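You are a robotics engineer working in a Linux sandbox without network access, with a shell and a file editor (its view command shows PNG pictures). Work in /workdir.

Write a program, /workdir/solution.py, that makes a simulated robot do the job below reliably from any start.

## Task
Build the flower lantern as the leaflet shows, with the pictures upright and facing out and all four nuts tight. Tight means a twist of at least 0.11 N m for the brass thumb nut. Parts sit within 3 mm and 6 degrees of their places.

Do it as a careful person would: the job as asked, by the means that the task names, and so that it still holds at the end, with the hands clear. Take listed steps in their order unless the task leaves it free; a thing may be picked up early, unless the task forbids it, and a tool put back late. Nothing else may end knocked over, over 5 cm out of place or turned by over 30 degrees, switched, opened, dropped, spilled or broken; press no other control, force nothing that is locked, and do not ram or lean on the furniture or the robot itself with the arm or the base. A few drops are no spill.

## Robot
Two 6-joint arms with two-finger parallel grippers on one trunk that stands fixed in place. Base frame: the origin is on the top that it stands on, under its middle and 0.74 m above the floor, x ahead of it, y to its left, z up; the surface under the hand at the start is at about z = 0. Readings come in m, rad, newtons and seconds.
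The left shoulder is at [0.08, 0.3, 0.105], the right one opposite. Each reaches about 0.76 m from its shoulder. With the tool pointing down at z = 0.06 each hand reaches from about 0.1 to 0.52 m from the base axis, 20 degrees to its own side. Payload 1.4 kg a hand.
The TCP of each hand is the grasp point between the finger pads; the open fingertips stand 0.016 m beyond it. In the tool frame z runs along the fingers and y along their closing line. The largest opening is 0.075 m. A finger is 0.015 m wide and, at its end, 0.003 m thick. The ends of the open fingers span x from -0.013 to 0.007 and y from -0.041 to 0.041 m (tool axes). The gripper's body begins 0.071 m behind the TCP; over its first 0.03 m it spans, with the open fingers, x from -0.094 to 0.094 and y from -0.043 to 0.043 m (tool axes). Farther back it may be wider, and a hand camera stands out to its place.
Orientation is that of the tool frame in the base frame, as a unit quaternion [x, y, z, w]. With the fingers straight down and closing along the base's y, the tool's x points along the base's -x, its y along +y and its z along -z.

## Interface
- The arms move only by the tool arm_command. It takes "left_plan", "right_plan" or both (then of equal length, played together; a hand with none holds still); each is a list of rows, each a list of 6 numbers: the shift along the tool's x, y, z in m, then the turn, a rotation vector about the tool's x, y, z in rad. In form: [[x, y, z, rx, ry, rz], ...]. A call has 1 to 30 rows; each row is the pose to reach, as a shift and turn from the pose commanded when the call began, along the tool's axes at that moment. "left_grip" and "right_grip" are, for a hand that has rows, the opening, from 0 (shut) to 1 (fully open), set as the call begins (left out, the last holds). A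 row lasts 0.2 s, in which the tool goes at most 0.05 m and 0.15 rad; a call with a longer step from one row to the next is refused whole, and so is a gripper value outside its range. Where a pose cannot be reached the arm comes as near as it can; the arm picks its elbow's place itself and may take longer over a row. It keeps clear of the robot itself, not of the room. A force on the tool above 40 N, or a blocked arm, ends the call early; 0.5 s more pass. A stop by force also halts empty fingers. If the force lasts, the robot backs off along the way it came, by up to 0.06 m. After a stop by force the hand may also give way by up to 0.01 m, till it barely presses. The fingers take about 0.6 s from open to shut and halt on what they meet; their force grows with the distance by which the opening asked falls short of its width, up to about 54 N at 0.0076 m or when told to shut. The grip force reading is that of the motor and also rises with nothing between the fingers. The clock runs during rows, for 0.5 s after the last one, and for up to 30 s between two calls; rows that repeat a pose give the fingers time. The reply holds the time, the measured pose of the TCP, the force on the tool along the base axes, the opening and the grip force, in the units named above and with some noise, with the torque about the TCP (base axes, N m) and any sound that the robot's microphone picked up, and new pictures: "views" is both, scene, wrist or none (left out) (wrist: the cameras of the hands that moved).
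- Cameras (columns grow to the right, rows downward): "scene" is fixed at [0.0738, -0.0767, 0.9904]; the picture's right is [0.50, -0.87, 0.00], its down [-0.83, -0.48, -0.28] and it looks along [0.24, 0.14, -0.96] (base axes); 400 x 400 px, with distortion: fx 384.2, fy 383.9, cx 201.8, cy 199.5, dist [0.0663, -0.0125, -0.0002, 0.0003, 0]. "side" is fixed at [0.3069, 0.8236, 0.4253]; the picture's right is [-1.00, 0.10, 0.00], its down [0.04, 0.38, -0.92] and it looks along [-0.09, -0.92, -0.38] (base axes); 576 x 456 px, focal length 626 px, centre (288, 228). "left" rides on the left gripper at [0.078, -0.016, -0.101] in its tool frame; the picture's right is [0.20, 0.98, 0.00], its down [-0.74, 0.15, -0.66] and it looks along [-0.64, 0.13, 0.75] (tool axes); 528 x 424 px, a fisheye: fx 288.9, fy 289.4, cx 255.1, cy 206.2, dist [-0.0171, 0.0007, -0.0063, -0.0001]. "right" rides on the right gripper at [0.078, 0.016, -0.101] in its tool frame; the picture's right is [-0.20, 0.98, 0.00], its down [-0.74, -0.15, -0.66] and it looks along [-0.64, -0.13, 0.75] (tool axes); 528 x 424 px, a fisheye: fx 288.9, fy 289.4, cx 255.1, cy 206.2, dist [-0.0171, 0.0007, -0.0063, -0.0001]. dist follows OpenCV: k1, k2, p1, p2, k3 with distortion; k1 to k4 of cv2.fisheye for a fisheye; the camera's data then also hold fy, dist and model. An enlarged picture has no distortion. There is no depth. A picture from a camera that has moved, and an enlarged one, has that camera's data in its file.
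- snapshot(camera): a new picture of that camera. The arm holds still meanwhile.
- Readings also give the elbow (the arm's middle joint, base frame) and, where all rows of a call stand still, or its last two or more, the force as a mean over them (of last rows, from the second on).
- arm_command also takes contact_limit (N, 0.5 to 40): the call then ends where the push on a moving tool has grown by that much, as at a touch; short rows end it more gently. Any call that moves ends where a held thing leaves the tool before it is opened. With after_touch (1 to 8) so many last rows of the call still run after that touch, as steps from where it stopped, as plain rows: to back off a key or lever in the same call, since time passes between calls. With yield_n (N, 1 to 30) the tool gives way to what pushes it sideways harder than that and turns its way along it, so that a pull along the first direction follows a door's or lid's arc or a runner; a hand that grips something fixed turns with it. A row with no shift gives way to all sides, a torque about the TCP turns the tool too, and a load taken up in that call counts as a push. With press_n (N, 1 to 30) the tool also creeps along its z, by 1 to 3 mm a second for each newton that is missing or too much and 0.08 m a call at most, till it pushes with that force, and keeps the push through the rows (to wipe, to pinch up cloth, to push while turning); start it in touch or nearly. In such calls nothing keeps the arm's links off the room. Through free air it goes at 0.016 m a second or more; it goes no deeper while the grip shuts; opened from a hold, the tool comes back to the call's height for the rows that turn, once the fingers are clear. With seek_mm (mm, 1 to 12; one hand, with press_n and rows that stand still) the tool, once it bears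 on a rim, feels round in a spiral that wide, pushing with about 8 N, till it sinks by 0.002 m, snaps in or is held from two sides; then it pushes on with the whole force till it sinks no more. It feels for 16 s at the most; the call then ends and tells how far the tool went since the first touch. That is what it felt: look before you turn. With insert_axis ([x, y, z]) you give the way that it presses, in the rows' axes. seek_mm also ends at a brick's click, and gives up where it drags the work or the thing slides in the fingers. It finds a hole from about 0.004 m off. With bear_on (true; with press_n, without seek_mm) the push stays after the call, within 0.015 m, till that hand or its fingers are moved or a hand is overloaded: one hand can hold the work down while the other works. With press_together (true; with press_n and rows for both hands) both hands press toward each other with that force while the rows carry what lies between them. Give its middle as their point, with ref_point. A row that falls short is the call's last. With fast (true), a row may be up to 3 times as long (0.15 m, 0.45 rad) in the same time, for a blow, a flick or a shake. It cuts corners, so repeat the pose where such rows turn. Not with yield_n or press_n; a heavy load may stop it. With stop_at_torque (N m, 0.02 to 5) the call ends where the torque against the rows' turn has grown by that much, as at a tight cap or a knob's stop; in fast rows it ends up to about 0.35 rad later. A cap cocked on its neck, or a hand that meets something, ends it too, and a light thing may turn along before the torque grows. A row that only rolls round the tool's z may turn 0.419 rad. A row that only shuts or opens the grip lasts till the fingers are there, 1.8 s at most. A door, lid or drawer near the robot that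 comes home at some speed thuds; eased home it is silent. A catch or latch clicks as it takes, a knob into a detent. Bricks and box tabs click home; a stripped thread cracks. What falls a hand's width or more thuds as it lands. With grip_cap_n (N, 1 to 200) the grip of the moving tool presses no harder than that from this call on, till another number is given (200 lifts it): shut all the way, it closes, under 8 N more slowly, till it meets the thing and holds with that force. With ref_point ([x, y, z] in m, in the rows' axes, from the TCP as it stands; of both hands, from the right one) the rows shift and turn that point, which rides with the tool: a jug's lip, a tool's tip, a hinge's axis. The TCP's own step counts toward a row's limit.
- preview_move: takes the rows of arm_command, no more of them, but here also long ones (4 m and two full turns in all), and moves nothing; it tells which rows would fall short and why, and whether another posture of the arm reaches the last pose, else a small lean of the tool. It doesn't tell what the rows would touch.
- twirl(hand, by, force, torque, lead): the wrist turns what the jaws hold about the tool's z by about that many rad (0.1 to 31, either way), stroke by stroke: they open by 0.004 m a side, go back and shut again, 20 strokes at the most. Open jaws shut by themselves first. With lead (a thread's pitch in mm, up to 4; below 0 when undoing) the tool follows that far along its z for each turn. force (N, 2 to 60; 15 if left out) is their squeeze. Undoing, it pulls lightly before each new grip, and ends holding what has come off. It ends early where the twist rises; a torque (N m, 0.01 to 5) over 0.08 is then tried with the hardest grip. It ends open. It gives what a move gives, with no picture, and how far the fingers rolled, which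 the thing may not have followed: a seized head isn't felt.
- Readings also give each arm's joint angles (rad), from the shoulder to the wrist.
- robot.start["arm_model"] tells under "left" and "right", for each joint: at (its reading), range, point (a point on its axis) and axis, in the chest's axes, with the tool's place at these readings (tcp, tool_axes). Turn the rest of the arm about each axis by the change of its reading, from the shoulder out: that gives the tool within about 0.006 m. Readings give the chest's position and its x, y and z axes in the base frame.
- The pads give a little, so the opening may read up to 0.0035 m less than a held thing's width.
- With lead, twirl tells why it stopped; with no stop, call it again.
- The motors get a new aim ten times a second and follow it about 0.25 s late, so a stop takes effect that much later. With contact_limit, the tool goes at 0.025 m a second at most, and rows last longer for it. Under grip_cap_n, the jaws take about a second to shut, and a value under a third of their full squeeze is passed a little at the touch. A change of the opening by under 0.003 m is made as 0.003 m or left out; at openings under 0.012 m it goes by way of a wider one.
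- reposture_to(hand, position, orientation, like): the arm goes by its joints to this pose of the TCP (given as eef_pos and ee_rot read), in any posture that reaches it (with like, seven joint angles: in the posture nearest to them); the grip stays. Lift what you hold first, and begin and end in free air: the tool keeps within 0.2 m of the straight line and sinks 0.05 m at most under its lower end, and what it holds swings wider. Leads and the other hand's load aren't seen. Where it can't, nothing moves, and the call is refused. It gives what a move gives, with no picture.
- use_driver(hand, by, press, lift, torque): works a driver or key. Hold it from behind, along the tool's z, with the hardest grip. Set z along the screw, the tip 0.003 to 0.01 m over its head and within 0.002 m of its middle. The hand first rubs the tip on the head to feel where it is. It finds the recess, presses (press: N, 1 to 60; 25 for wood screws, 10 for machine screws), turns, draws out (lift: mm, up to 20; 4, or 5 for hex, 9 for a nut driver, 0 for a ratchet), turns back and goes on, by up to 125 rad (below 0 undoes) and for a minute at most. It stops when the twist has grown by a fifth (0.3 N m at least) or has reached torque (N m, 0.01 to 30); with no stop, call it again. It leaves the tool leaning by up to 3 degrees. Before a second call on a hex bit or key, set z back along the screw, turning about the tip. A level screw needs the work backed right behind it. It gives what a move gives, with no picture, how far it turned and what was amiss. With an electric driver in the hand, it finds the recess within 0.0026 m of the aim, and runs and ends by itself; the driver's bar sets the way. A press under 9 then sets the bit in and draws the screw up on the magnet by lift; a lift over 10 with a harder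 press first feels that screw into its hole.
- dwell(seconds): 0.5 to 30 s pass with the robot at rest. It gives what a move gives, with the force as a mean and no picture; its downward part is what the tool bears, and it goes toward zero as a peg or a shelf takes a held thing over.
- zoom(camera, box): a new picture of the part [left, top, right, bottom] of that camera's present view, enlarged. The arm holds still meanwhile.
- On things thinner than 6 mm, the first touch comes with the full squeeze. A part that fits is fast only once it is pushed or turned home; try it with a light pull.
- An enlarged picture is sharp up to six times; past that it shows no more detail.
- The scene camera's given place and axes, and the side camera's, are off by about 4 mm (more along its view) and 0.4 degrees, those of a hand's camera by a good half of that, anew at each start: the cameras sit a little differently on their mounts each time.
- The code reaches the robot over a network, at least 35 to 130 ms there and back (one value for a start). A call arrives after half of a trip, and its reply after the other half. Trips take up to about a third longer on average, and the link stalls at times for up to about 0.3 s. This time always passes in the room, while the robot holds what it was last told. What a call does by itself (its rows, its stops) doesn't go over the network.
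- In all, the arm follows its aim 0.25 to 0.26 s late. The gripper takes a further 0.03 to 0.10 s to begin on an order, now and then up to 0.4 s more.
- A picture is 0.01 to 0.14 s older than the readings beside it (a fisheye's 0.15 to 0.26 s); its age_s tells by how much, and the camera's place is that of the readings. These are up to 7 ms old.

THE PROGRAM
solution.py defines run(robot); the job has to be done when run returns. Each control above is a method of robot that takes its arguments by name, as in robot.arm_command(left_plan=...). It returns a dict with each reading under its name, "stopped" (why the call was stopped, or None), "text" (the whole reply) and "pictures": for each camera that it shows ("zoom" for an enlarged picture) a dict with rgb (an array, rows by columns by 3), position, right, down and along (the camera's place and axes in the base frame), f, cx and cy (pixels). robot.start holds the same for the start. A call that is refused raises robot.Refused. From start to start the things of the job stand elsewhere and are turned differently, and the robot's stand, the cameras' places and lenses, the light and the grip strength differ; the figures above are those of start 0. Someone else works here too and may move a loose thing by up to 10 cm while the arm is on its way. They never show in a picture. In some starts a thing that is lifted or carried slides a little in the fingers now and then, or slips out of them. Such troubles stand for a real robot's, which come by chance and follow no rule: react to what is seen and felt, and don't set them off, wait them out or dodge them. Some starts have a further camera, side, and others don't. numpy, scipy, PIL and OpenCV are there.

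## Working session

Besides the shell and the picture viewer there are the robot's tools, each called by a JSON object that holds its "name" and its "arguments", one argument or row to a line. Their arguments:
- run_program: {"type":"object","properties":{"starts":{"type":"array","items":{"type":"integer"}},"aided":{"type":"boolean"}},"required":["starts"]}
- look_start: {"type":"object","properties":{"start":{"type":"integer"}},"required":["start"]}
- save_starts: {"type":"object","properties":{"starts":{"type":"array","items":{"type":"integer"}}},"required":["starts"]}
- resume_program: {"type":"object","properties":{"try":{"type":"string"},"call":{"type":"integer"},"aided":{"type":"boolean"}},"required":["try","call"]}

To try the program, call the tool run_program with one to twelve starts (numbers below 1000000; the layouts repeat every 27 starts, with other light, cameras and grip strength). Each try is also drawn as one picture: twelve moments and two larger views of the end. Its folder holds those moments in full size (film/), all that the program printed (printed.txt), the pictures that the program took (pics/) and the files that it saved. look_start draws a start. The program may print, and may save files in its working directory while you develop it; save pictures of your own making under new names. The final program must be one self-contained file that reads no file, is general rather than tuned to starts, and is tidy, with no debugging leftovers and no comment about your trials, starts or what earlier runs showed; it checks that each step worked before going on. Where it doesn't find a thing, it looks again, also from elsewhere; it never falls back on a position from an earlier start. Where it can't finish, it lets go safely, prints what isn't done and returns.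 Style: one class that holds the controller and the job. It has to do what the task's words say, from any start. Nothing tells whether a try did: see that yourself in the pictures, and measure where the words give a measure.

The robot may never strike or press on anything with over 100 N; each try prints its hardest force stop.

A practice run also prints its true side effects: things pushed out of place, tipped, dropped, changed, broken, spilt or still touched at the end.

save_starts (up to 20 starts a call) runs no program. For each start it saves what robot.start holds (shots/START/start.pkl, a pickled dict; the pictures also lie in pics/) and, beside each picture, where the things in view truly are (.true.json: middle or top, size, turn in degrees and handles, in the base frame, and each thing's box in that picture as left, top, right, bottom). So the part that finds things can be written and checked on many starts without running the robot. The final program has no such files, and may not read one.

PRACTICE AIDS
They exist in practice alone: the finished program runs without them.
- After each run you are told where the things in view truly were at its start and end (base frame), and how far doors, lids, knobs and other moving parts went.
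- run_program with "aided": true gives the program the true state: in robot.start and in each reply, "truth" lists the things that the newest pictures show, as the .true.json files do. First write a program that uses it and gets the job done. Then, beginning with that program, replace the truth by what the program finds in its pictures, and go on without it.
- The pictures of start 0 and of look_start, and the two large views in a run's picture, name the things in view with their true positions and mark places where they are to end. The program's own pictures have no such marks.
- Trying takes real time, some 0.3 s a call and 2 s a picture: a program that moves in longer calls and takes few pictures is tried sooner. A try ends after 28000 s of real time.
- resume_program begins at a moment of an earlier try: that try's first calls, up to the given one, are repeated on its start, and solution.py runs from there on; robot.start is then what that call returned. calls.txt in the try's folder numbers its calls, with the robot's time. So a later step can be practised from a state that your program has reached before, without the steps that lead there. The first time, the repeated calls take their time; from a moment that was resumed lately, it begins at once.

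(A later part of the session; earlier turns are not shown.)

View /workdir/m.png

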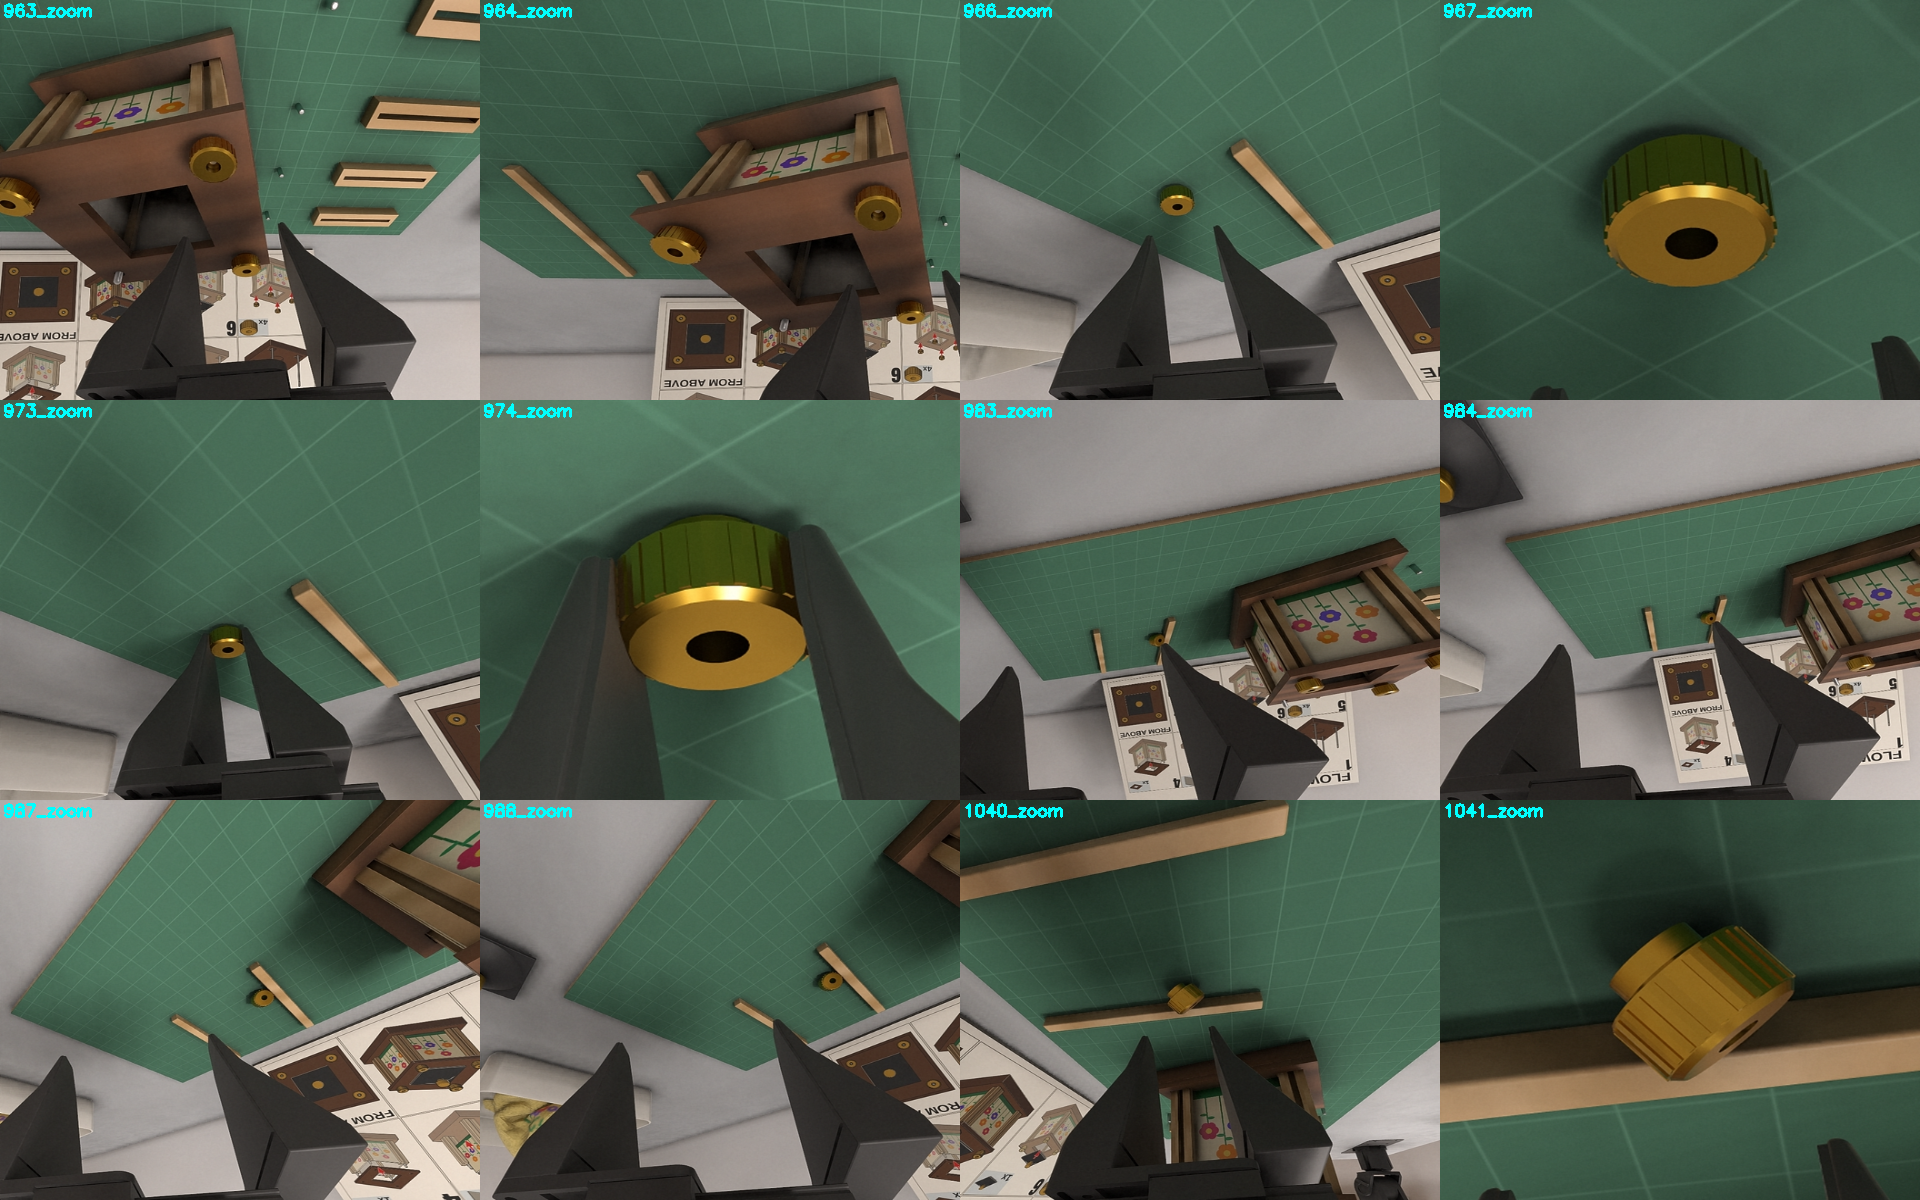

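```bash
cd /workdir/dev; cat p5_job.py
```

```text
    # ------------------------------------------------------------------ keeping track of things

    def fit_near(self, arm, thing, views, at, doubt):
        """Fits a thing within some doubt of a pose, and the doubt of the camera's place."""
        return self.fit(thing, views, at, doubt + carried(self.eye_cov(arm), (at - self.eye(arm))[:3, 3]))

    def refit(self, arm, part, views, at, doubt):
        """Locates a part of the lantern anew, within some doubt of a pose. Returns whether it was seen there."""
        fit = self.fit_near(arm, part, views, at, doubt)
        if fit.share >= SEEN:
            part.pose, part.on_base = fit.pose, inverse(self.base.pose) @ fit.pose
        return fit.share >= SEEN

    @staticmethod
    def likeliest(fits):
        """Of fits that allow for more and more, the first that is good; a later one has to be clearly better."""
        best = next(fits)
        while best.share < SURE and (fit := next(fits, None)):
            if fit.share > max(best.share + 0.15, SEEN) and fit.count > 30:
                best = fit
        return best

    def refit_lantern(self, arm, views, shift):
        """Locates the lantern anew by its base and, once that is on, its frame. Returns the share of edges that were met."""
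        share = 0.0
        for part in self.placed("frame") + [self.base]:
            on_base = inverse(self.base.pose) @ part.pose
            standing = pose([*self.base.pose[:2, 3], MAT_TOP], Z * yaw_of(self.base.pose)) @ on_base
            fit = self.likeliest(self.fit_near(arm, part, views, standing, flat(doubt, doubt / 0.06))
                                 for doubt in ([0.4 * MM] if share >= SEEN else [shift, shift + 0.004, shift + 0.01]))
            if fit.share >= SEEN:
                self.put(self.base, fit.pose @ inverse(on_base))
            share = max(share, fit.share)
        return share

    def view_lantern(self, arm, *subjects, shift=0.001):
        """Looks at the lantern and at some points, and locates it. Returns the pictures."""
        views = self.look(arm, *subjects or [place(self.base.pose, prism(square(BASE), 0, ROD_TOP))])
        if self.refit_lantern(arm, views, shift) < GLIMPSED:
            raise Trouble("the lantern is not where it was", self.base)
        return views

    def holds(self, arm):
        return arm.held is not None and arm.opening > HANDLING[arm.held.kind].width * 0.8 - MM

    def check_hold(self, arm):
        if not self.holds(arm):
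            raise Trouble(f"the {arm.held.kind} is not in the fingers")

    def held_pose(self, arm):
        return self.tool(arm) @ arm.in_hand

    def fit_held(self, arm, views, shifts, angles, sunk=0.0):
        """Fits the held thing, with doubts in millimetres and degrees in the plane of the pads and out of it."""
        tool = self.tool(arm)
        at = pose(sunk * unit(tool[:3, 1] * tool[2, 1] - Z)) @ self.eye(arm) @ arm.in_eye
        doubt = spread(np.take(shifts, [0, 1, 0]) * MM, np.take(angles, [1, 0, 1]) * DEG, tool)
        return self.fit(arm.held, views, at, carried(doubt, at[:3, 3] - place(tool, Z * 0.005)))

    def refit_held(self, arm, views):
        """Measures how the held thing lies in the fingers, where it may have slid."""
        self.check_hold(arm)
        stayed = self.fit_held(arm, views, (0.3, 0.08), (0.3, 0.05))
        depth = place(self.held_pose(arm), arm.held.shape.corners)[:, 2].max() - place(self.tool(arm), Z * FINGER_END)[2]
        slides = np.arange(-0.004, depth, 0.004) if stayed.share < 0.8 else [0.0]
        slid = max((self.fit_held(arm, views, (2.5, 0.08), (3, 0.05), sunk) for sunk in slides), key=lambda fit: fit.share)
        turned = (self.fit_held(arm, views, (3, 0.08), (angle, 0.05)) for angle in (6, 10))
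        best = self.likeliest(itertools.chain([slid if slid.share > stayed.share + 0.06 and slid.count > 30 else stayed], turned))
        if best.share < GLIMPSED and best.count > 30:
            raise Trouble(f"the {arm.held.kind} is not seen in the fingers")
        arm.in_hand = inverse(self.tool(arm)) @ best.pose
        if best is not stayed:
            arm.in_eye = inverse(self.eye(arm)) @ best.pose

    # ------------------------------------------------------------------ taking and letting go

    def park(self, arm):
        """Takes a hand out of the way of the other one and of the scene camera."""
        if abs(arm.q - PARKED).max() > 0.1:
            self.travel(arm, self.tool(arm, PARKED))

    def call_up(self, arm):
        """Makes an arm the one that works."""
        self.park(next(other for other in self.arms.values() if other is not arm))
        self.working = arm
        if arm.anchors < ANCHORS:
            self.calibrate(arm)

    def take(self, plan):
        """Comes down on a thing, located once more from close by, and grips it."""
        arm, thing, how = plan.arm, plan.thing, HANDLING[plan.thing.kind]
        self.call_up(arm)
        in_stand, before = thing.kind == "panel" and thing.state == "loose", thing.pose
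        top = self.above(arm, plan.start @ plan.grasp, how.rise)
        lookouts = [pose(-back * in_stand * before[:3, 1]) @ top for back in (0.04, 0.03, 0.02, 0.01, 0.0)]
        self.travel(arm, self.reachable(arm, lookouts), how.gape)
        if thing.state == "placed":
            self.view_lantern(arm)
        elif not self.relocate(thing, self.look(arm, place(before, thing.shape.corners)), self.guesses(thing.kind, before),
                               carried(self.eye_cov(arm), (before - self.eye(arm))[:3, 3])):
            raise Trouble(f"the {thing.kind} is not where it was", thing)
        start = min(thing.pose @ how.turns @ inverse(before) @ plan.start, key=lambda at: np.linalg.norm(gap(at, plan.start)[3:]))
        if np.linalg.norm(gap(start, plan.start)[3:]) > 12 * DEG:
            raise Trouble(f"the {thing.kind} lies otherwise than it seemed")
        target = start @ plan.grasp
        if not (self.settle(arm, self.above(arm, target, how.rise), np.array([2, 2, 4]) * MM)
                and self.glide(arm, target, stride=0.01, hold=0)):
            raise Trouble(f"the {arm.name} hand does not get to the {thing.kind}")
        self.settle(arm, target, np.array([0.8, 0.8, 1.2]) * MM, tries=5)
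        if np.linalg.norm((self.tool(arm) - target)[:3, 3]) > 0.005:
            raise Trouble(f"the {arm.name} hand is held up on its way down to the {thing.kind}")
        arm.held, arm.in_hand = thing, inverse(plan.grasp)
        thing.home, thing.tries, thing.shape = start, 0, SHAPES[thing.kind]
        if in_stand:
            self.holder("stand", start)
        self.grip(arm, 0, how.force, rows=4)
        self.check_hold(arm)
        views = self.look(arm, place(start, thing.shape.corners))
        arm.in_eye = inverse(self.eye(arm)) @ self.tool(arm) @ centred(inverse(self.tool(arm)) @ start, plan.grasp)
        fit = self.fit_held(arm, views, (0.4, 0.8), (0.25, 0.6))
        if fit.share >= SEEN:
            arm.in_eye = inverse(self.eye(arm)) @ fit.pose
        arm.in_hand = inverse(self.tool(arm)) @ self.eye(arm) @ arm.in_eye

    def withdraw(self, arm, height):
        """Raises the fingertips straight up."""
        tops = [self.above(arm, self.tool(arm), height, lean) for lean in (2, 3, 1, 4, 0, 6, -2)]
        self.glide(arm, self.reachable(arm, tops))

    def lift(self, arm):
        """Lifts what a hand has taken clear of where it stood."""
        arm.held.state = "held"
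        self.withdraw(arm, 0.025)
        self.check_hold(arm)

    def release(self, arm, rise=True):
        """Opens the fingers and rises from what they held."""
        how, arm.held = HANDLING[arm.held.kind], None
        self.grip(arm, how.width + ROOM)
        if rise:
            self.withdraw(arm, how.rise)

    def guesses(self, kind, at):
        """The shapes and poses that a loose thing may have if it seems to be at some pose, each with its doubt."""
        if kind == "panel":
            return [(SHAPES[rack], at, flat(0.005, 4 * DEG)) for rack in RACKS]
        if kind == "base":
            poses = [(at, flat(0.006, 5 * DEG))]
        elif kind == "frame":
            poses = [(at, spread([0.004, 0.004, 0.003], np.array([2.5, 2.5, 4]) * DEG))]
        elif kind == "roof":
            askew = spread([0.004, 0.004, 0.002], np.array([6, 6, 10]) * DEG)
            poses = [(at, flat(0.004, 4 * DEG))] + [(at @ spin(2, yaw * DEG), askew) for yaw in (0, 30, -30)]
        elif kind == "post" and tilt_of(at) < 30 * DEG:
            poses = [(at @ spin(2, yaw * DEG), flat(0.003, 10 * DEG)) for yaw in (0, 30, -30)]
        elif kind == "post":
            doubts = flat(0.005, 6 * DEG), spread([0.005, 0.005, 0.004], 6 * DEG)
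            poses = [(at, carried(doubt, -at[:3, 2] * POST_H / 2)) for doubt in doubts]
        else:
            middle = place(at, Z * TIPPING[kind].middle)
            floor = pose([*middle[:2], self.floor(middle)])
            poses = [(floor @ resting(kind, tilt), flat(0.004, 0.1 * DEG)) for tilt in ((0, np.pi) if kind == "nut" else (0,))]
            poses += [(floor @ spin(2, yaw * DEG) @ resting(kind, np.pi / 2), flat(0.004, 15 * DEG)) for yaw in range(0, 360, 45)]
        return [(SHAPES[kind], at, doubt) for at, doubt in poses]

    def flame_met(self, views, at):
        """How well pictures bear out the orange of the flame of a candle at some pose, from -1 to 1."""
        flame, wax = place(at, FLAME), [(at, SHAPES["candle"].solids[0], 0.0)]
        return sum(np.mean((2 * self.paint(view, view.rgb[..., 0] > 2 * view.rgb[..., 2], flame) - 1)
                           * ~self.hidden(view.pose[:3, 3], flame, wax)) / len(views) for view in views)

    def relocate(self, thing, views, guesses, blur=0.0):
        """Takes the best fit from some guesses for a thing's pose. Returns whether it was seen."""
        fits = [(self.fit(thing, views, at, doubt + blur), thing.shape) for thing.shape, at, doubt in guesses]
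        best, thing.shape = max(fits, key=lambda entry: entry[0].share + (
            0.2 * self.flame_met(views, entry[0].pose) if thing.kind == "candle" else 0))
        self.put(thing, best.pose)
        return best.share >= SEEN and best.count > 30

    def bring_down(self, arm, end, slotted=False):
        """Carries the held thing over a pose and lowers it there, if need be onto its peg or into its slot."""
        self.travel(arm, pose(Z * 0.03) @ end @ inverse(arm.in_hand))
        self.refit_held(arm, self.look(arm, place(self.held_pose(arm), arm.held.shape.corners)))
        for shift in (0, 1, -1, 2, -2) * slotted:
            shifted = end @ pose(Y * shift * 0.7 * MM)
            if self.enter(arm, np.array([pose(Z * (STAND_H + 0.003)), pose(Z * 0.005)]) @ shifted, [0 * Z], (0.5, 0.4, 1.5)) < 0.003:
                break
        self.lower(arm, end, 0, stride=0.008)
        self.settle(arm, end @ inverse(arm.in_hand), np.array([3, 3, 1]) * MM, tries=3)

    def set_down(self, arm, end):
        """Sets the held thing down at a pose and lets go."""
        thing = arm.held
        self.bring_down(arm, end, thing.kind in ("post", "panel"))
        thing.pose, thing.state, thing.seat = self.held_pose(arm), "loose", None
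        self.release(arm)

    def set_aside(self, plan):
        """Takes a loose thing and sets it down as planned, where it falls onto its nearest side or end."""
        thing = plan.thing
        self.take(plan)
        self.lift(plan.arm)
        self.set_down(plan.arm, plan.end)
        if thing.kind in TIPPING:
            middle = place(thing.pose, Z * TIPPING[thing.kind].middle)
            floor = pose([*middle[:2], self.floor(middle)], Z * np.arctan2(-thing.pose[0, 1], thing.pose[1, 1]))
            thing.pose = floor @ resting(thing.kind, np.round(tilt_of(thing.pose) / (np.pi / 2)) * np.pi / 2)

    def steer(self, plan):
        """Slides the lantern over the mat, holding it by one of its parts."""
        arm, handle = plan.arm, plan.thing
        self.take(plan)
        self.drag(arm, pose(Z * 0.0015) @ plan.bases @ handle.on_base @ inverse(arm.in_hand))
        self.put(self.base, level(self.held_pose(arm) @ inverse(handle.on_base)))
        self.release(arm)
        self.view_lantern(arm, shift=0.003)

    # ------------------------------------------------------------------ a panel that has fallen

    def pinch(self, arm, panel, held):
        """Shuts the fingers on a panel at about some grasp, lifts it and measures how it lies in them."""
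        arm.held, arm.in_hand, panel.state = panel, inverse(held), "held"
        self.grip(arm, 0, HANDLING["panel"].force, rows=4)
        self.check_hold(arm)
        self.lift(arm)
        views = self.look(arm, place(self.held_pose(arm), panel.shape.corners))
        arm.in_eye = inverse(self.eye(arm)) @ self.held_pose(arm)
        fit = self.likeliest(self.fit_held(arm, views, (doubt, 0.8), (doubt, 1.2)) for doubt in (2, 4, 7))
        arm.in_eye, arm.in_hand = inverse(self.eye(arm)) @ fit.pose, inverse(self.tool(arm)) @ fit.pose

    def scoop(self, plan):
        """Slips a finger under a fallen panel, located once more from close by, and picks it up."""
        arm, panel = plan.arm, plan.thing
        self.call_up(arm)
        self.travel(arm, panel.pose @ plan.scoop @ pose(-Z * 0.03), plan.gape)
        fit = self.fit_near(arm, panel, self.look(arm, place(panel.pose, panel.shape.corners)), panel.pose, spread(MM, DEG))
        if fit.share < SURE:
            raise Trouble("the fallen panel is not where it was", panel)
        target = fit.pose @ plan.scoop
        self.settle(arm, target @ pose(-Z * 0.022), np.array([2, 0.6, 2]) * MM, axes=target)
        self.glide(arm, target, stride=0.004)
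        self.settle(arm, target, np.array([2, 1.5, 1.5]) * MM, axes=target, tries=3)
        self.grip(arm, 0, SCOOP_FORCE, rows=1)
        self.glide(arm, self.above(arm, self.tool(arm), PANEL_H - 0.025), stride=0.002)
        panel.tries = 0
        self.pinch(arm, panel, plan.grasp)

    def slide(self, plan):
        """Presses both fingertips on a panel that lies flat and draws it along; it is then looked for anew."""
        arm, panel = plan.arm, plan.thing
        self.call_up(arm)
        self.travel(arm, self.above(arm, plan.tools[0], 0.03), SLIDE_GAPE)
        self.glide(arm, *plan.tools, stride=0.008)
        panel.pose, panel.state = plan.end, "lost"
        self.withdraw(arm, 0.03)

    def turn_upright(self, arm):
        """Works the fingers round a held panel to the middle of its top; it stands on the mat between them while they slide."""
        panel = arm.held
        for _ in range(7):
            across, _, up = place(inverse(arm.in_hand), Z * FINGER_END)
            if abs(across) < 0.018 and PANEL_H / 2 < up < PANEL_H - 0.013 and arm.in_hand[2, 2] < -0.5:
                return
            plan = self.plan_regrip(arm)
            if not plan:
                break
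            self.bring_down(arm, plan.end)
            self.grip(arm, CAGE_GAPE)
            self.glide(arm, plan.end @ plan.grasp, stride=0.006)
            self.settle(arm, plan.end @ plan.grasp, np.array([2, 2, 2]) * MM, tries=3)
            self.pinch(arm, panel, plan.grasp)
        raise Trouble("the panel cannot be turned upright")

    # ------------------------------------------------------------------ fitting parts into the lantern

    def sight(self, arm, seat):
        """Measures the held part and its seat in the same pictures. Returns the seat's pose."""
        part = arm.held
        corners = place(self.held_pose(arm), part.shape.corners)
        views = self.view_lantern(arm, np.r_[corners, corners - Z * 0.025])
        self.refit_held(arm, views)
        goal = self.base.pose @ seat
        if part.kind == "panel":
            posts = sorted(self.placed("post"), key=lambda post: np.linalg.norm(post.pose[:3, 3] - goal[:3, 3]))[:2]
            ends = []
            for post in posts:
                self.refit(arm, post, views, self.base.pose @ post.seat, flat(0.4 * MM, DEG))
                inward = max((X, Y, -X, -Y), key=lambda axis: (post.pose[:3, :3] @ axis) @ (goal - post.pose)[:3, 3])
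                ends.append(place(post.pose, inward * (CORE + POST) / 4 + Z * POST_H))
            along = (ends[1] - ends[0]) * np.sign((ends[1] - ends[0]) @ goal[:3, 0])
            goal = pose([*np.mean(ends, 0)[:2], goal[2, 3]], Z * np.arctan2(along[1], along[0]))
        return goal

    def lower(self, arm, goal, height, **options):
        """Moves the held part to a height over a goal."""
        self.glide(arm, pose(Z * height) @ goal @ inverse(arm.in_hand), **options)

    def enter(self, arm, way, points, within):
        """Lines some points of the held part up at the first pose of a way, and follows it. Returns how far they lag."""
        way, points = way @ inverse(arm.in_hand), place(arm.in_hand, points)
        if not self.settle(arm, way[0], np.array(within) * MM, points, way[0] @ arm.in_hand):
            return np.inf
        self.glide(arm, *way[1:], stride=0.003, lead=0.8)
        return (place(self.tool(arm), points) - place(way[-1], points))[:, 2].max()

    def pass_gate(self, arm, goal, gate):
        """Lowers the held part into a mouth that lies at some height over its goal. Returns whether it went in."""
        kind, how = arm.held.kind, HANDLING[arm.held.kind]
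        if kind != "panel":
            points = prism(square(SPAN), 0, 0)[::2] if kind == "frame" else [0 * Z]
            way, within = np.array([pose(Z * (gate + 0.0025)), pose(Z * (gate - 0.0055))]) @ goal, 0.5 * how.play / MM
            return self.enter(arm, way, points, (within, within, 1.5)) < 0.003 + 0.1 * how.rest
        side = np.sign(arm.in_hand[0, 0])
        corner = X * side * PANEL / 2

        def tilted(*stops):
            return np.array([goal @ pose(corner + X * side * out * MM + Z * (gate - depth * MM), Y * side * tilt * DEG)
                             @ pose(-corner) for tilt, out, depth in stops])

        return (self.enter(arm, tilted((6, -1.5, -2.5), (6, -1.5, 5.5)), [corner], (1, 0.25, 1.5)) < 0.003 and
                self.enter(arm, tilted((6, -0.5, 5.5), (6, 2, 6), (2, 2, 7), (0, 1, 8)), [-corner], (2, 0.3, 1.5)) < 0.003)

    def sink(self, arm, goal, *heights):
        """Lets the held part down by stages to some heights over its goal. Returns whether it followed."""
        for height in heights:
            self.lower(arm, goal, height, stride=0.008)
            if self.stopped or (self.held_pose(arm) - goal)[2, 3] > max(height, 0) + 0.004:
                return False
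        return True

    def insert(self, arm, seat):
        """Carries the held part over its seat and down into it, looking before each mouth and at the end."""
        part, how, misses, pushes = arm.held, HANDLING[arm.held.kind], 0, 0

        def over(goal, height, aside=0.0):
            return pose(Z * height) @ goal @ inverse(arm.in_hand) @ pose(Y * arm.side * aside)

        heights = how.drop + np.linspace(how.spare, -0.004, 6)
        self.travel(arm, self.reachable(arm, [over(self.base.pose @ seat, height, how.aside) for height in heights]))
        for _ in range(16):
            goal = self.sight(arm, seat)
            off = place(self.held_pose(arm), part.shape.corners) - place(goal, part.shape.corners)
            height, astray = off[:, 2].max(), np.linalg.norm(off[:, :2].mean(0))
            hidden_and_down = part.kind == "panel" and pushes > 1 and height < 0.022  # it may have slid unseen
            if (height < how.rest + 0.002 or hidden_and_down) and astray < 0.003:
                return
            gates = [gate for gate in how.gates if gate < height + 0.0025]
            if astray > 0.005:
                clear = how.gates[0] + 0.007
                self.glide(arm, pose(Z * max(clear - off[:, 2].min(), 0)) @ self.tool(arm),
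                           over(goal, clear + MM, how.aside), over(goal, clear), stride=0.005)
            elif not gates:
                pushes += 1
                self.lower(arm, goal, how.rest - 0.004)
            else:
                dither = unit((goal - self.eye(arm))[:3, 3] * [1, 1, 0]) * how.play * (0, 0, 1, -1, 2, -2)[misses % 6]
                if not (self.pass_gate(arm, pose(dither) @ goal, gates[0]) and (gates[0] < 0.01 or self.sink(
                        arm, goal, *[gates[0] - 0.018] * (gates[0] > 0.03), gates[1] + 0.005 if gates[1:] else -0.001))):
                    misses, up = misses + 1, gates[0] + 0.008 - (self.held_pose(arm) - goal)[2, 3]
                    self.glide(arm, pose(Z * max(up, 0.004)) @ self.tool(arm), stride=0.005)
        raise Trouble(f"the {part.kind} does not go into its place")

    def install(self, plan):
        """Takes a part unless it is held, puts it in its seat, lets go and checks that it is there."""
        arm, part, how = plan.arm, plan.thing, HANDLING[plan.thing.kind]
        seat = inverse(self.base.pose) @ plan.end
        if not arm.held:
            self.take(plan)
            self.lift(arm)
        self.call_up(arm)
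        part.seat, part.tries = seat, part.tries + 1
        self.insert(arm, seat)
        part.state, part.on_base = "placed", pose(Z * how.rest) @ seat
        self.put(self.base, self.base.pose)
        self.release(arm, rise=part.kind != "nut")
        for _ in range(2):
            views = self.view_lantern(arm, place(part.pose, part.shape.corners))
            if self.refit(arm, part, views, part.pose, spread(0.7 * MM, DEG)):
                return
            self.rise(arm)
        raise Trouble(f"the {part.kind} is not seen in its place", part)

    # ------------------------------------------------------------------ the nuts

    def swing(self, arm, tools, width):
        """Sets the fingers and then swings the tool briskly through some poses. Returns the twist left in the wrist."""
        q = self.aim(arm, tools)
        q += arm.bias + STICTION * np.tanh(np.diff(np.r_[[arm.q], q], axis=0) / 0.01)
        corners = np.r_[[self.joints(arm, arm.command)], q]
        self.follow(arm, corners, stride=0.14, hold=0, width=width, fast=True, grip_cap_n=200)
        return abs(self.joints(arm, arm.command) - arm.q)[5] * STIFFNESS[5]

    def tighten(self, arm, tool, press):
        """Turns a seated nut with the hardest grip, pressing the lantern onto the mat. Returns the twist at each step."""
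        self.grip(arm, 0, rows=3)
        inward = unit((self.base.pose - tool)[:3, 3] * [1, 1, 0])
        start, axis, twists = self.tool(arm), pose(place(tool, [-0.001, 0, 0.011])), [0.0]
        for angle in np.arange(0, 50, 5) * DEG:
            q = self.aim(arm, axis @ spin(2, -angle) @ inverse(axis) @ start)
            slope = np.array([gap(self.forward(arm, q), self.forward(arm, q + step)) for step in 1e-5 * np.eye(6)]) / 1e-5
            if not self.follow(arm, [q + slope[:, :3] @ (press * (0.1 * inward - Z)) / STIFFNESS], hold=0):
                break
            twists.append(-arm.side * (q - arm.q)[5] * STIFFNESS[5])
            if twists[-1] > TWIST_ENOUGH or (max(twists) > TWIST_FIRM and twists[-1] < max(twists) - 0.01):
                break
        self.follow(arm, [arm.q])
        self.grip(arm, 2 * NUT + ROOM)
        return np.array(twists)

    def run_down(self, arm, stroke, height):
        """Turns a nut with a light grip for up to three strokes. Returns how high it should be then, and whether it went freely."""
        rows, pitch = stroke.tools, THREAD_PITCH * stroke.angle / (2 * np.pi)
        for _ in range(np.clip(round(max(height, 0.5 * MM) / pitch), 1, 3)):
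            rows = pose(-Z * min(pitch, height)) @ rows
            twist = self.swing(arm, rows[1:], 2 * NUT - 0.0037)
            if self.stopped or arm.opening < arm.width + 0.7 * MM or twist > TWIST_SEATED and height < pitch + 1.5 * MM:
                self.grip(arm, 2 * NUT + ROOM)
                return height, False
            self.swing(arm, rows[-2::-1], 2 * NUT + ROOM)
            height = max(height - pitch, 0.0)
        return height, True

    def screw(self, arm, nut):
        """Runs a nut down its rod, stroke by stroke, and tightens it once it resists or sinks no further."""
        before, free, slips, presses = np.inf, True, 0, list(PRESSES)
        for _ in range(30):
            views = self.view_lantern(arm, place(nut.pose, nut.shape.corners), shift=0.002)
            rod = self.base.pose @ nut.seat
            guess = pose(Z * np.clip((nut.pose - rod)[2, 3], 0, NUT_START)) @ rod
            if not self.refit(arm, nut, views, guess, spread([0.4 * MM, 0.4 * MM, MM], 0.1 * DEG)):
                raise Trouble("a nut is not seen on its rod", nut)
            height = max((nut.pose - rod)[2, 3], 0.0)
            stroke = self.plan_stroke(arm, np.r_[nut.pose[:2, 3], rod[2, 3] + height])
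            if not stroke or not presses or slips > 3:
                break
            rows = stroke.tools
            nearest = np.argmin([np.linalg.norm(gap(self.tool(arm), row)) for row in rows])
            self.glide(arm, *rows[nearest::-1], width=2 * NUT + ROOM)
            if height < 1.5 * MM and (not free or height > before - 0.15 * MM):
                self.settle(arm, rows[1], np.array([0.7, 0.7, 1.5]) * MM, tries=4)
                twists = self.tighten(arm, rows[1], presses.pop(0))
                nut.firm_steps += np.sum(twists > TWIST_FIRM)
                nut.tight = twists.max() > TWIST_ENOUGH or nut.firm_steps >= FIRM_STEPS
                if nut.tight:
                    return self.withdraw(arm, 0.03)
                before, free = np.inf, twists.max() < (TWIST_FIRM if height > 0.8 * MM else TWIST_SEATED)
            else:
                before, (height, free) = height, self.run_down(arm, stroke, height)
                slips += not free and height > 3 * MM
                nut.on_base = pose(Z * height) @ nut.seat
                self.put(self.base, self.base.pose)
        raise Trouble("a nut does not become tight")
```

```bash
cd /workdir/dev; cat p6_find.py; cat p3_look.py
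```

```text
    # ------------------------------------------------------------------ finding the mat and the parts

    def place_mat(self, views):
        """Puts the mat where green ends along the most of its outline. Returns the share of the outline that is seen."""
        step, best = 0.004, 0.0
        cells = np.stack(np.meshgrid(np.arange(-0.1, 0.9, step), np.arange(-1, 1, step), [MAT_TOP], indexing="ij"), -1)[:, :, 0]
        green = np.max([self.paint(view, self.is_green(view.rgb), cells) for view in views], axis=0)
        offsets = np.moveaxis(np.mgrid[-90:91, -90:91], 0, -1) * step
        for yaw in np.arange(-30, 30.1, 0.5) * DEG:
            outside = (abs(offsets @ turn(Z * yaw)[:2, :2]) - MAT_HALF).max(-1) / 0.012
            kernel = -outside * np.exp(-outside ** 2)
            score = cv2.filter2D(green, -1, kernel / kernel[kernel > 0].sum(), borderType=cv2.BORDER_CONSTANT)
            if score.max() > best:
                best, self.mat = score.max(), pose(cells.reshape(-1, 3)[score.argmax()], Z * yaw)
        return best

    def paint(self, view, mask, points):
        """A mask's values where a view shows some points; zero outside the picture."""
        return self.sample(np.pad(mask.astype(np.float32), 1), self.project(view, points) + 1)

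    def find_mat(self):
        """Clears both hands away and finds the mat, in pictures from before and after that."""
        def picture(camera):
            return self.make_view(camera, self.robot.snapshot(camera=camera)["pictures"][camera])

        fixed, riding = [self.make_view("scene", self.robot.start["pictures"]["scene"])], []
        for arm in self.arms.values():
            self.rise(arm)
            riding.append(picture(arm.name))
            self.follow(arm, [PARKED])
        fixed.append(picture("scene"))
        if self.place_mat(fixed) < 0.4 and self.place_mat(fixed + riding) < 0.25:
            raise Trouble("the mat is not in sight")

    def keep(self, view, green):
        """Keeps a picture for the search, its pixels labelled by the material whose colour is the nearest."""
        r, g, b = np.moveaxis(np.log((view.rgb + 4) / (green + 4)), -1, 0)
        tints = np.dstack([r - g, g - b, (r + g + b) / 20])[:, :, None]
        view.labels = np.argmin(((tints - np.array(list(TINTS.values()), np.float32)) ** 2).sum(-1), -1).astype(np.int8)
        view.open = np.ones(view.labels.shape, bool)
        self.mask(view, view.hand + self.blockers(*self.placed() * (self.base.state == "lost")))
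        self.views.append(view)

    def mask(self, view, blockers):
        """Marks the pixels of a kept picture that some solids account for."""
        pixels = (np.mgrid[:132, :132].T.reshape(-1, 2) + 0.5) * view.size / 132 - 0.5
        covered = self.hidden(view.pose[:3, 3], place(view.pose, self.rays(view, pixels)),
                              [(at, planes, margin + 1.5 * MM) for at, planes, margin in blockers])
        view.open &= cv2.resize(covered.reshape(132, 132).astype(np.uint8), view.size, interpolation=cv2.INTER_NEAREST) == 0

    def votes(self, view, materials, points, among=True):
        """For some points: whether a kept picture shows them in the colour of some materials, and whether at all."""
        coloured = np.isin(view.labels, [list(TINTS).index(material) for material in materials])
        return np.array([self.paint(view, mask & among, points) for mask in (coloured, view.labels >= 0)])

    def candidates(self, kind, signs):
        """The poses at which a kind's shape fits the space that has its colour in the kept pictures, the best first."""
        step, low, high, found = 0.004, TABLE_SPOTS.min(0), TABLE_SPOTS.max(0), []
        cells = place(self.mat, np.moveaxis(np.mgrid[low[0]:high[0]:step, low[1]:high[1]:step, :1], 0, -1)[:, :, 0])
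        cells[..., 2] = self.floor(cells)
        offsets = np.moveaxis(np.mgrid[-24:25, -24:25, :1], 0, -1).reshape(-1, 3) * step
        for sign in signs:
            rests = spin(2, np.arange(0, sign.period, 6) * DEG) @ sign.rest
            scores = np.zeros((len(rests), *cells.shape[:2]))
            for height, material in sign.layers.items():
                hits, seen = sum(self.votes(view, [material], cells + Z * height, view.open) for view in self.views)
                share = (hits - 0.3 * seen) / (seen + 1) / len(sign.layers)
                for rest, score in zip(rests, scores):
                    local = np.c_[place(inverse(rest), offsets + Z * height), np.ones(len(offsets))].T
                    outside = np.min([(planes @ local).max(0) for planes in SHAPES[kind].solids], axis=0).reshape(49, 49)
                    inner, ring = outside < step / 2, (outside > step) & (outside < 3.5 * step)
                    score += cv2.filter2D(share, -1, inner / inner.sum(), borderType=cv2.BORDER_CONSTANT)
                    score -= 0.7 * cv2.filter2D(np.maximum(share, 0), -1, ring / ring.sum(), borderType=cv2.BORDER_CONSTANT)
            best = scores.max(0)
            found += [(best[i, j], pose(cells[i, j], Z * yaw_of(self.mat)) @ rests[scores[:, i, j].argmax()])
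                      for i, j in np.argwhere((best == ndimage.maximum_filter(best, 9)) & (best > sign.least))]
        return [at for _, at in sorted(found, key=lambda entry: -entry[0])]

    def tally(self, thing, view, materials, points):
        """How many of some points of a thing a kept picture shows in the colour of some materials, and how many at all."""
        points = place(thing.pose, points)
        covered = self.hidden(view.pose[:3, 3], points, self.blockers(thing) + view.hand)
        return self.votes(view, materials, points)[:, 0] @ ~covered

    def best_views(self, thing):
        """Up to four kept pictures that show much of a thing in its colour."""
        points, materials = SHAPES[thing.kind].dots, SIGNS[thing.kind][0].layers.values()
        hits, seen = np.array([self.tally(thing, view, materials, points[::len(points) // 200 + 1]) for view in self.views]).T
        sizes = hits * (hits > 0.4 * seen) / [np.linalg.norm((view.pose - thing.pose)[:3, 3]) for view in self.views]
        return [self.views[i] for i in np.argsort(-sizes)[:4] if sizes[i] > 0.25 * sizes.max()]

    def put(self, thing, at):
        """Notes a thing's pose; the lantern's parts ride on its base."""
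        thing.pose = at
        for part in self.placed() if thing is self.base else []:
            part.pose = at @ part.on_base

    def confirm(self, thing, guesses):
        """Whether colours and edges in at least two kept pictures bear out one of some guesses, which lie close together."""
        before = thing.pose
        self.put(thing, guesses[0][1])
        views = self.best_views(thing)
        if len(views) > 1 and self.relocate(thing, views, guesses) and len(self.best_views(thing)) > 1 and all(
                np.linalg.norm((other.pose - thing.pose)[:3, 3]) > 0.015 for other in self.loose(thing.kind)):
            return True
        self.put(thing, before)
        return False

    def holder(self, kind, at):
        """Notes a stand, a peg or the rails, unless they are known."""
        if all(thing.kind != kind or np.linalg.norm((thing.pose - at)[:3, 3]) > 0.03 for thing in self.things):
            self.things.append(Record(kind=kind, shape=SHAPES[kind], pose=at, state="fixed"))

    def flowers(self, panel):
        """How much the kept pictures speak for flowers on the upper half of a panel's front, and for a blank back."""
        face, front = self.rng.uniform([-0.03, 0, 0.04], [0.03, 0, 0.085], (300, 3)), 0.0
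        for view in self.views:
            flowers, seen = self.tally(panel, view, ["brass", "red", "blue"], face)
            facing = unit(place(panel.pose, Z * PANEL_H / 2) - view.pose[:3, 3]) @ panel.pose[:3, 1]
            front += (flowers - 0.015 * seen) * np.sign(facing) * (abs(facing) > 0.45)
        return front

    def face_panel(self, panel):
        """Turns the pose of a panel in its stand round if its picture is on the other face. Returns whether the kept pictures tell."""
        front = self.flowers(panel)
        if front < -10:
            return self.relocate(panel, self.best_views(panel), self.guesses("panel", panel.pose @ spin(2, np.pi)))
        return front > 10

    def plates(self, view):
        """The poses at which a panel would look like a smooth four-cornered patch of a kept picture, each with its misfit."""
        model, plates = np.c_[square(PANEL, other=PANEL_H), np.zeros(4)], []
        slope = np.hypot(*[ndimage.gaussian_filter(np.log(view.rgb.sum(-1) + 30), 0.7, order) for order in ((0, 1), (1, 0))])
        for limit in (0.006, 0.009, 0.013, 0.02, 0.03):
            smooth = cv2.morphologyEx((slope < limit).astype(np.uint8), cv2.MORPH_OPEN, np.ones((3, 3), np.uint8))
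            for hull in map(cv2.convexHull, cv2.findContours(smooth, cv2.RETR_LIST, cv2.CHAIN_APPROX_SIMPLE)[0]):
                size = cv2.arcLength(hull, True)
                corners = cv2.approxPolyDP(hull, 0.03 * size, True)[:, 0]
                for first in range(2 * (len(corners) == 4 and cv2.contourArea(hull) > 1000)):
                    rays = (np.roll(corners + 4 * unit(corners - corners.mean(0)), first, axis=0) - view.c) / view.f
                    _, turns, shifts, misses = cv2.solvePnPGeneric(model, rays, np.eye(3), None, flags=cv2.SOLVEPNP_IPPE)
                    for turned, shift, miss in zip(turns, shifts, np.ravel(misses) * view.f[0] / size):
                        at = view.pose @ pose(shift[:, 0], turned[:, 0])
                        if miss < 0.008 and -0.025 < place(at, model)[:, 2].min() < 0.04:
                            plates.append(Record(miss=miss, view=view, pose=at @ spin(0, -np.pi / 2) @ pose(-Z * PANEL_H / 2)))
        return plates

    def detect_fallen(self, panel):
        """Looks for a panel that has left its stand in the kept pictures; unless they show its top, it has turned the least way."""
        last, panel.shape, middle = panel.pose, SHAPES["panel"], Z * PANEL_H / 2
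        others = [place(other.pose, middle) for other in self.things if other.kind == "panel" and other.state != "lost"]
        for plate in sorted((plate for view in self.views[-2:] for plate in self.plates(view)), key=lambda plate: plate.miss):
            at = place(plate.pose, middle)
            ahead, aside, _ = place(inverse(self.mat), at)
            if ahead > MAT_HALF[0] or abs(aside) > MAT_HALF[1] + 0.11 or any(np.linalg.norm(at - other) < 0.02 for other in others):
                continue
            sight = np.r_[0.03 * (at - plate.view.pose[:3, 3]), 0, 0, 0]
            doubt = carried(spread(0.002, 4 * DEG), plate.pose[:3, 3] - at) + np.outer(sight, sight)
            fit = self.fit(panel, [plate.view], plate.pose, doubt)
            if fit.share < SURE:
                continue
            fit = self.fit(panel, self.views, fit.pose, doubt / 9)
            if fit.share > SURE and fit.count > 180 and place(fit.pose, panel.shape.corners)[:, 2].min() > -0.01:
                scores = [self.flowers(panel) - 6 * np.linalg.norm(gap(last, panel.pose)[3:]) for panel.pose in fit.pose @ FLIPS]
                panel.pose, panel.state = fit.pose @ FLIPS[np.argmax(scores)], "fallen"
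                return

    def adopt(self, thing):
        """Notes a thing that has been found on the table, with what it stands in or lies on."""
        thing.state, thing.seat = "loose", None
        for view in self.views:
            self.mask(view, [(thing.pose, planes, 0.5 * MM) for planes in thing.shape.solids])
        if thing.kind == "post" and tilt_of(thing.pose) < 30 * DEG:
            self.holder("peg", thing.pose)
        if thing.kind == "frame" and all(other.kind != "rails" for other in self.things):
            rails = [at for at in self.candidates("rails", [RAILS]) if np.linalg.norm((at - thing.pose)[:2, 3]) < 0.12]
            if rails:
                self.holder("rails", rails[0])

    def detect_seated(self, thing):
        """Looks for a lost thing in the seat that it was being put into; from inside the lantern only its edges may tell."""
        thing.shape, seated = SHAPES[thing.kind], self.base.pose @ pose(Z * HANDLING[thing.kind].rest) @ thing.seat
        doubt = spread([0.5 * MM, 0.5 * MM, 2 * MM], DEG)
        fit = self.fit(thing, self.views, seated, doubt)
        if fit.share > PLAIN and fit.count > 100:
            thing.pose = fit.pose
        elif not self.confirm(thing, [(thing.shape, seated, doubt)]):
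            return
        thing.state, thing.on_base = "placed", inverse(self.base.pose) @ thing.pose

    def detect(self, kind):
        """Looks for the lost things of a kind in the kept pictures: where they were being put, and on the table."""
        if len(self.views) < 2 or not self.lost(kind):
            return
        for thing in self.lost(kind):
            vacant = thing.seat is not None and any(np.allclose(seat[:3, 3], thing.seat[:3, 3]) for seat in self.free_seats(kind))
            if vacant and self.base.state != "lost":
                self.detect_seated(thing)
        signs = SIGNS[kind][:1 if self.lost("panel") else None]  # an unknown stand looks like a lying post
        places = self.candidates(kind, signs)[:len(self.lost(kind)) + 4]
        if kind == "base" and self.placed():
            last = yaw_of(self.base.pose)
            places = [pose(at[:3, 3], Z * (last + wrap(yaw_of(at) - last, np.pi / 2))) for at in [self.base.pose] + places]
        for at in places:
            for thing in self.lost(kind)[:1]:
                if self.confirm(thing, self.guesses(kind, at)) and (kind != "panel" or self.face_panel(thing)):
                    self.adopt(thing)
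        for thing in self.lost(kind) * (kind == "panel"):
            if thing.home is not None:
                self.detect_fallen(thing)

    def lost(self, kind=None):
        return [thing for thing in self.things if thing.state == "lost" and kind in (None, thing.kind)]

    def clutter(self):
        """Points on whatever may stand to the left and right of the mat, where none of the kit's parts is."""
        spots = place(self.mat, SIDE_SPOTS) - Z * MAT_TOP
        return spots[KDTree([thing.pose[:2, 3] for thing in self.things]).query(spots[:, :2])[0] > 0.045 + 0.8 * spots[:, 2]]

    def survey(self):
        """Looks round the table till all lost things are found, first near where they were; the hands stay above them."""
        spots, beyond = place(self.mat, TABLE_SPOTS), np.maximum(abs(TABLE_SPOTS[:, :2]) - MAT_HALF, 0)
        self.views, self.unseen = [], np.exp(-np.linalg.norm(beyond, axis=1) / 0.1) * (spots[:, 0] > 0)
        if self.working:
            self.rise(self.working)
            self.unseen += 10 * np.exp(-(KDTree([thing.pose[:2, 3] for thing in self.lost()]).query(spots[:, :2])[0] / 0.1) ** 2)
        try:
            for _ in range(10):
                if self.lost():
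                    self.ceiling = np.r_[self.clutter(), spots + Z * max(thing.shape.corners[:, 2].max() for thing in self.lost())]
                    self.explore()
                    for kind in SIGNS:
                        self.detect(kind)
        finally:
            self.views, self.ceiling = [], self.clutter()
    # ------------------------------------------------------------------ looking

    def zoom(self, lens, points):
        """An enlarged picture that shows some points, as far as the camera sees them; or None."""
        pixels = self.project(lens, points)
        low, high = np.clip(pixels.min(0) - 4, 0, lens.size), np.clip(pixels.max(0) + 4, 0, lens.size)
        if (high - low).min() < 6:
            return None
        side = np.clip((high - low).max(), lens.size.max() / 6, 330)
        corner = np.clip((low + high - side) / 2, 0.5, lens.size - side - 0.5)
        reply = self.robot.zoom(camera=lens.camera, box=[*corner.tolist(), *(corner + side).tolist()])
        return self.make_view(lens.camera, reply["pictures"]["zoom"])

    def look(self, arm, *subjects):
        """Pictures from a hand's camera: a wide one that places it on the grid, and one of each set of points."""
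        time.sleep(0.25)
        lens = arm.lens
        lens.pose = self.eye(arm)
        spots = place(self.mat, MAT_SPOTS)
        pixels = self.project(lens, spots)
        spots = spots[((pixels > [60, 0]) & (pixels < lens.size - [60, 100])).all(1)]
        spots = spots[~self.hidden(lens.pose[:3, 3], spots, self.blockers() + self.hand_blockers(arm))]
        spots = spots[np.argsort(np.linalg.norm(spots - lens.pose[:3, 3], axis=1))[:120]]
        wide = self.zoom(lens, spots) if len(spots) > 5 else None
        views = [view for view in [wide] + [self.zoom(lens, points) for points in subjects] if view]
        if not views:
            return []
        arm.looks += 1
        arm.mount = nudge(arm.mount, gap(arm.mount, inverse(arm.read) @ views[0].read) / arm.looks)
        self.set_reading(arm, views[0].read @ inverse(arm.mount))
        if wide:
            wide.pose, prior = self.eye(arm), self.eye_cov(arm) + spread(0.1 * MM, 0.03 * DEG)
            fit = self.fit_grid(wide, prior)
            if fit:
                self.anchor(arm, wide, fit, prior)
        for view in views:
            view.pose, view.hand = self.eye(arm), self.hand_blockers(arm)
        return views

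    def anchor(self, arm, view, fit, prior):
        """Settles which lines of the grid a camera sees, and learns from that where it is.

        Where the arm's model leaves a doubt, the green has to end at the mat's outline.
        """
        def outline_met(at):
            view.pose = at
            inside, outside, beyond = [place(self.mat, [MAT_EDGES[:, :3] + MAT_EDGES[:, 6:9] * out * MM]) for out in (-5, 5, 15)]
            return np.sum(self.paint(view, green, inside) * self.paint(view, ~green, outside)
                          - self.paint(view, green, outside) - self.paint(view, green, beyond))

        poses = [pose(self.mat[:3, :2] @ cells * PITCH) @ fit.pose for cells in itertools.product(range(-4, 5), repeat=2)]
        steps, green = np.array([gap(view.pose, at) for at in poses]), self.is_green(view.rgb)
        misses = (steps @ inverse(prior + inverse(fit.information + np.eye(6))) * steps).sum(1)
        best, second = np.argsort(misses)[:2]
        if misses[second] < 4 * misses[best] + 60:
            scores = np.array([outline_met(at) for at in poses]) - 0.1 * misses
            second, best = np.argsort(scores)[-2:]
            if scores[best] < scores[second] + 6:
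                return
        if misses[best] > 25:
            arm.cov[PLAY, PLAY] += np.eye(6) * (0.3 * DEG) ** 2
        self.learn(arm, poses[best], fit.information)
        arm.anchors, arm.green = arm.anchors + 1, np.median(view.rgb[green], axis=0)

    def blockers(self, *skip):
        """The solids of the things, which may hide something from a camera."""
        held = {id(arm.held): self.held_pose(arm) for arm in self.arms.values() if arm.held}
        return [(held.get(id(thing), thing.pose), planes, 0.5 * MM) for thing in self.things
                if thing.state != "lost" and not any(thing is other for other in skip) for planes in thing.shape.solids]

    def hand_blockers(self, arm):
        return [(self.tool(arm), planes, 1.5 * MM) for planes in gripper_shape(arm.side, round(arm.opening / MM)).solids[:5]]

    def vantages(self, arm, points, weights):
        """Poses from which a hand's camera looks at some points, and for each which of them it shows well."""
        count, radial = 1500, points - FOOT * [1, arm.side, 1]
        pick = self.rng.choice(len(points), size=count, p=weights / weights.sum())
        tools = leaning([0, 0, 0], np.arctan2(radial[pick, 1], radial[pick, 0]) + self.rng.normal(0, 0.9, count),
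                        self.rng.uniform(-0.1, 0.6, count)) @ spin(0, self.rng.uniform(-0.25, 0.25, count))
        tools[:, :3, 3] = points[pick] - np.einsum("nij,nj->ni", tools[:, :3, :3], arm.mount[:3, 3] + np.outer(
            self.rng.uniform(0.17, 0.4, count), unit(np.array([-0.33, 0, 0.94]))))
        cloud, tools = self.obstacles(), tools[self.slack(arm, self.aim(arm, tools)) > 0.07]
        clear = (tool for tool in tools if self.hand_clearance(arm, tool[None], cloud) > 0.025)
        tools, shown = np.array(list(itertools.islice(clear, 150))), []
        for arm.lens.pose in tools @ arm.mount if len(tools) else []:
            pixels, sight = self.project(arm.lens, points), arm.lens.pose[:3, 3] - points
            shown.append(((pixels > [105, 10]) & (pixels < [415, 215])).all(1) * np.clip(
                (0.55 - np.linalg.norm(sight, axis=1)) / 0.15, 0, 1) * (unit(sight)[:, 2] > 0.45))
        return tools, np.reshape(shown, (len(tools), len(points)))

    def scan(self, arm, tool, shown):
        """Takes a hand to a vantage and keeps its picture of the table for the search for parts."""
        self.travel(arm, tool, None if arm.held else FULL_OPENING)
        spots = place(self.mat, TABLE_SPOTS)
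        anchors, views = arm.anchors, self.look(arm, np.r_[spots[shown > 0], spots[shown > 0] + 0.09 * Z])
        if views and (arm.anchors > anchors or anchors >= ANCHORS):
            self.keep(views[-1], arm.green)
            self.unseen *= 1 - 0.6 * shown * ~self.hidden(self.eye(arm)[:3, 3], spots + 0.01 * Z, self.blockers())

    def calibrate(self, arm):
        """Learns an arm's errors from views of the mat out of postures that differ widely."""
        on_mat = (abs(TABLE_SPOTS[:, :2]) < MAT_HALF - 0.02).all(1)
        tools, shown = self.vantages(arm, place(self.mat, TABLE_SPOTS), 1.0 * on_mat)
        angles, grid, novelty = self.aim(arm, tools), np.minimum(shown @ on_mat / 70, 1) ** 2, np.full(len(tools), 2.0)
        for _ in range(2 * ANCHORS):
            novelty *= self.slack(arm, self.aim(arm, tools)) > 0.02
            index = np.argmax(grid * novelty * np.sqrt(shown @ (self.unseen * (on_mat + 0.3))))
            self.scan(arm, tools[index], shown[index])
            if arm.anchors >= ANCHORS:
                return
            novelty = np.minimum(novelty, np.linalg.norm((angles - angles[index]) * [2, 1, 1, 2, 2, 1], axis=1))
        raise Trouble(f"the {arm.name} camera cannot be placed on the mat's grid")

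    def explore(self):
        """Looks where the table has been seen the least, with the hand that sees the most of that."""
        options = []
        for arm in self.arms.values():
            tools, shown = self.vantages(arm, place(self.mat, TABLE_SPOTS), self.unseen)
            gains = shown @ self.unseen * (2 if arm is self.working else 1)
            options += [(gains[i], arm.name, tools[i], shown[i]) for i in np.argsort(gains)[-1:]]
        _, name, tool, shown = max(options, key=lambda option: option[0])
        known = self.arms[name].anchors >= ANCHORS
        self.call_up(self.arms[name])
        if known:
            self.scan(self.arms[name], tool, shown)

    def rise(self, arm):
        """Lifts a hand straight out of whatever it is among, and what it holds over the lantern's rods."""
        at = self.tool(arm)
        height = MAT_TOP + ROD_TOP + 0.008 - self.held_pose(arm)[2, 3] if arm.held else min(0.03, 0.17 - at[2, 3])
        lifted = self.reachable(arm, [pose(Z * max(height, 0.0) * share) @ at for share in (1, 0.95, 0.9, 0.7, 0.4, 0)])
        high = leaning([*at[:2, 3], max(0.23, lifted[2, 3] + 0.03 * bool(arm.held))], np.arctan2(-at[1, 0], -at[0, 0]), 27 * DEG)
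        way = np.r_[line(at, lifted, 0.01), line(lifted, high, 0.03)]
        self.follow(arm, self.aim(arm, way) + arm.bias, hold=0)
```

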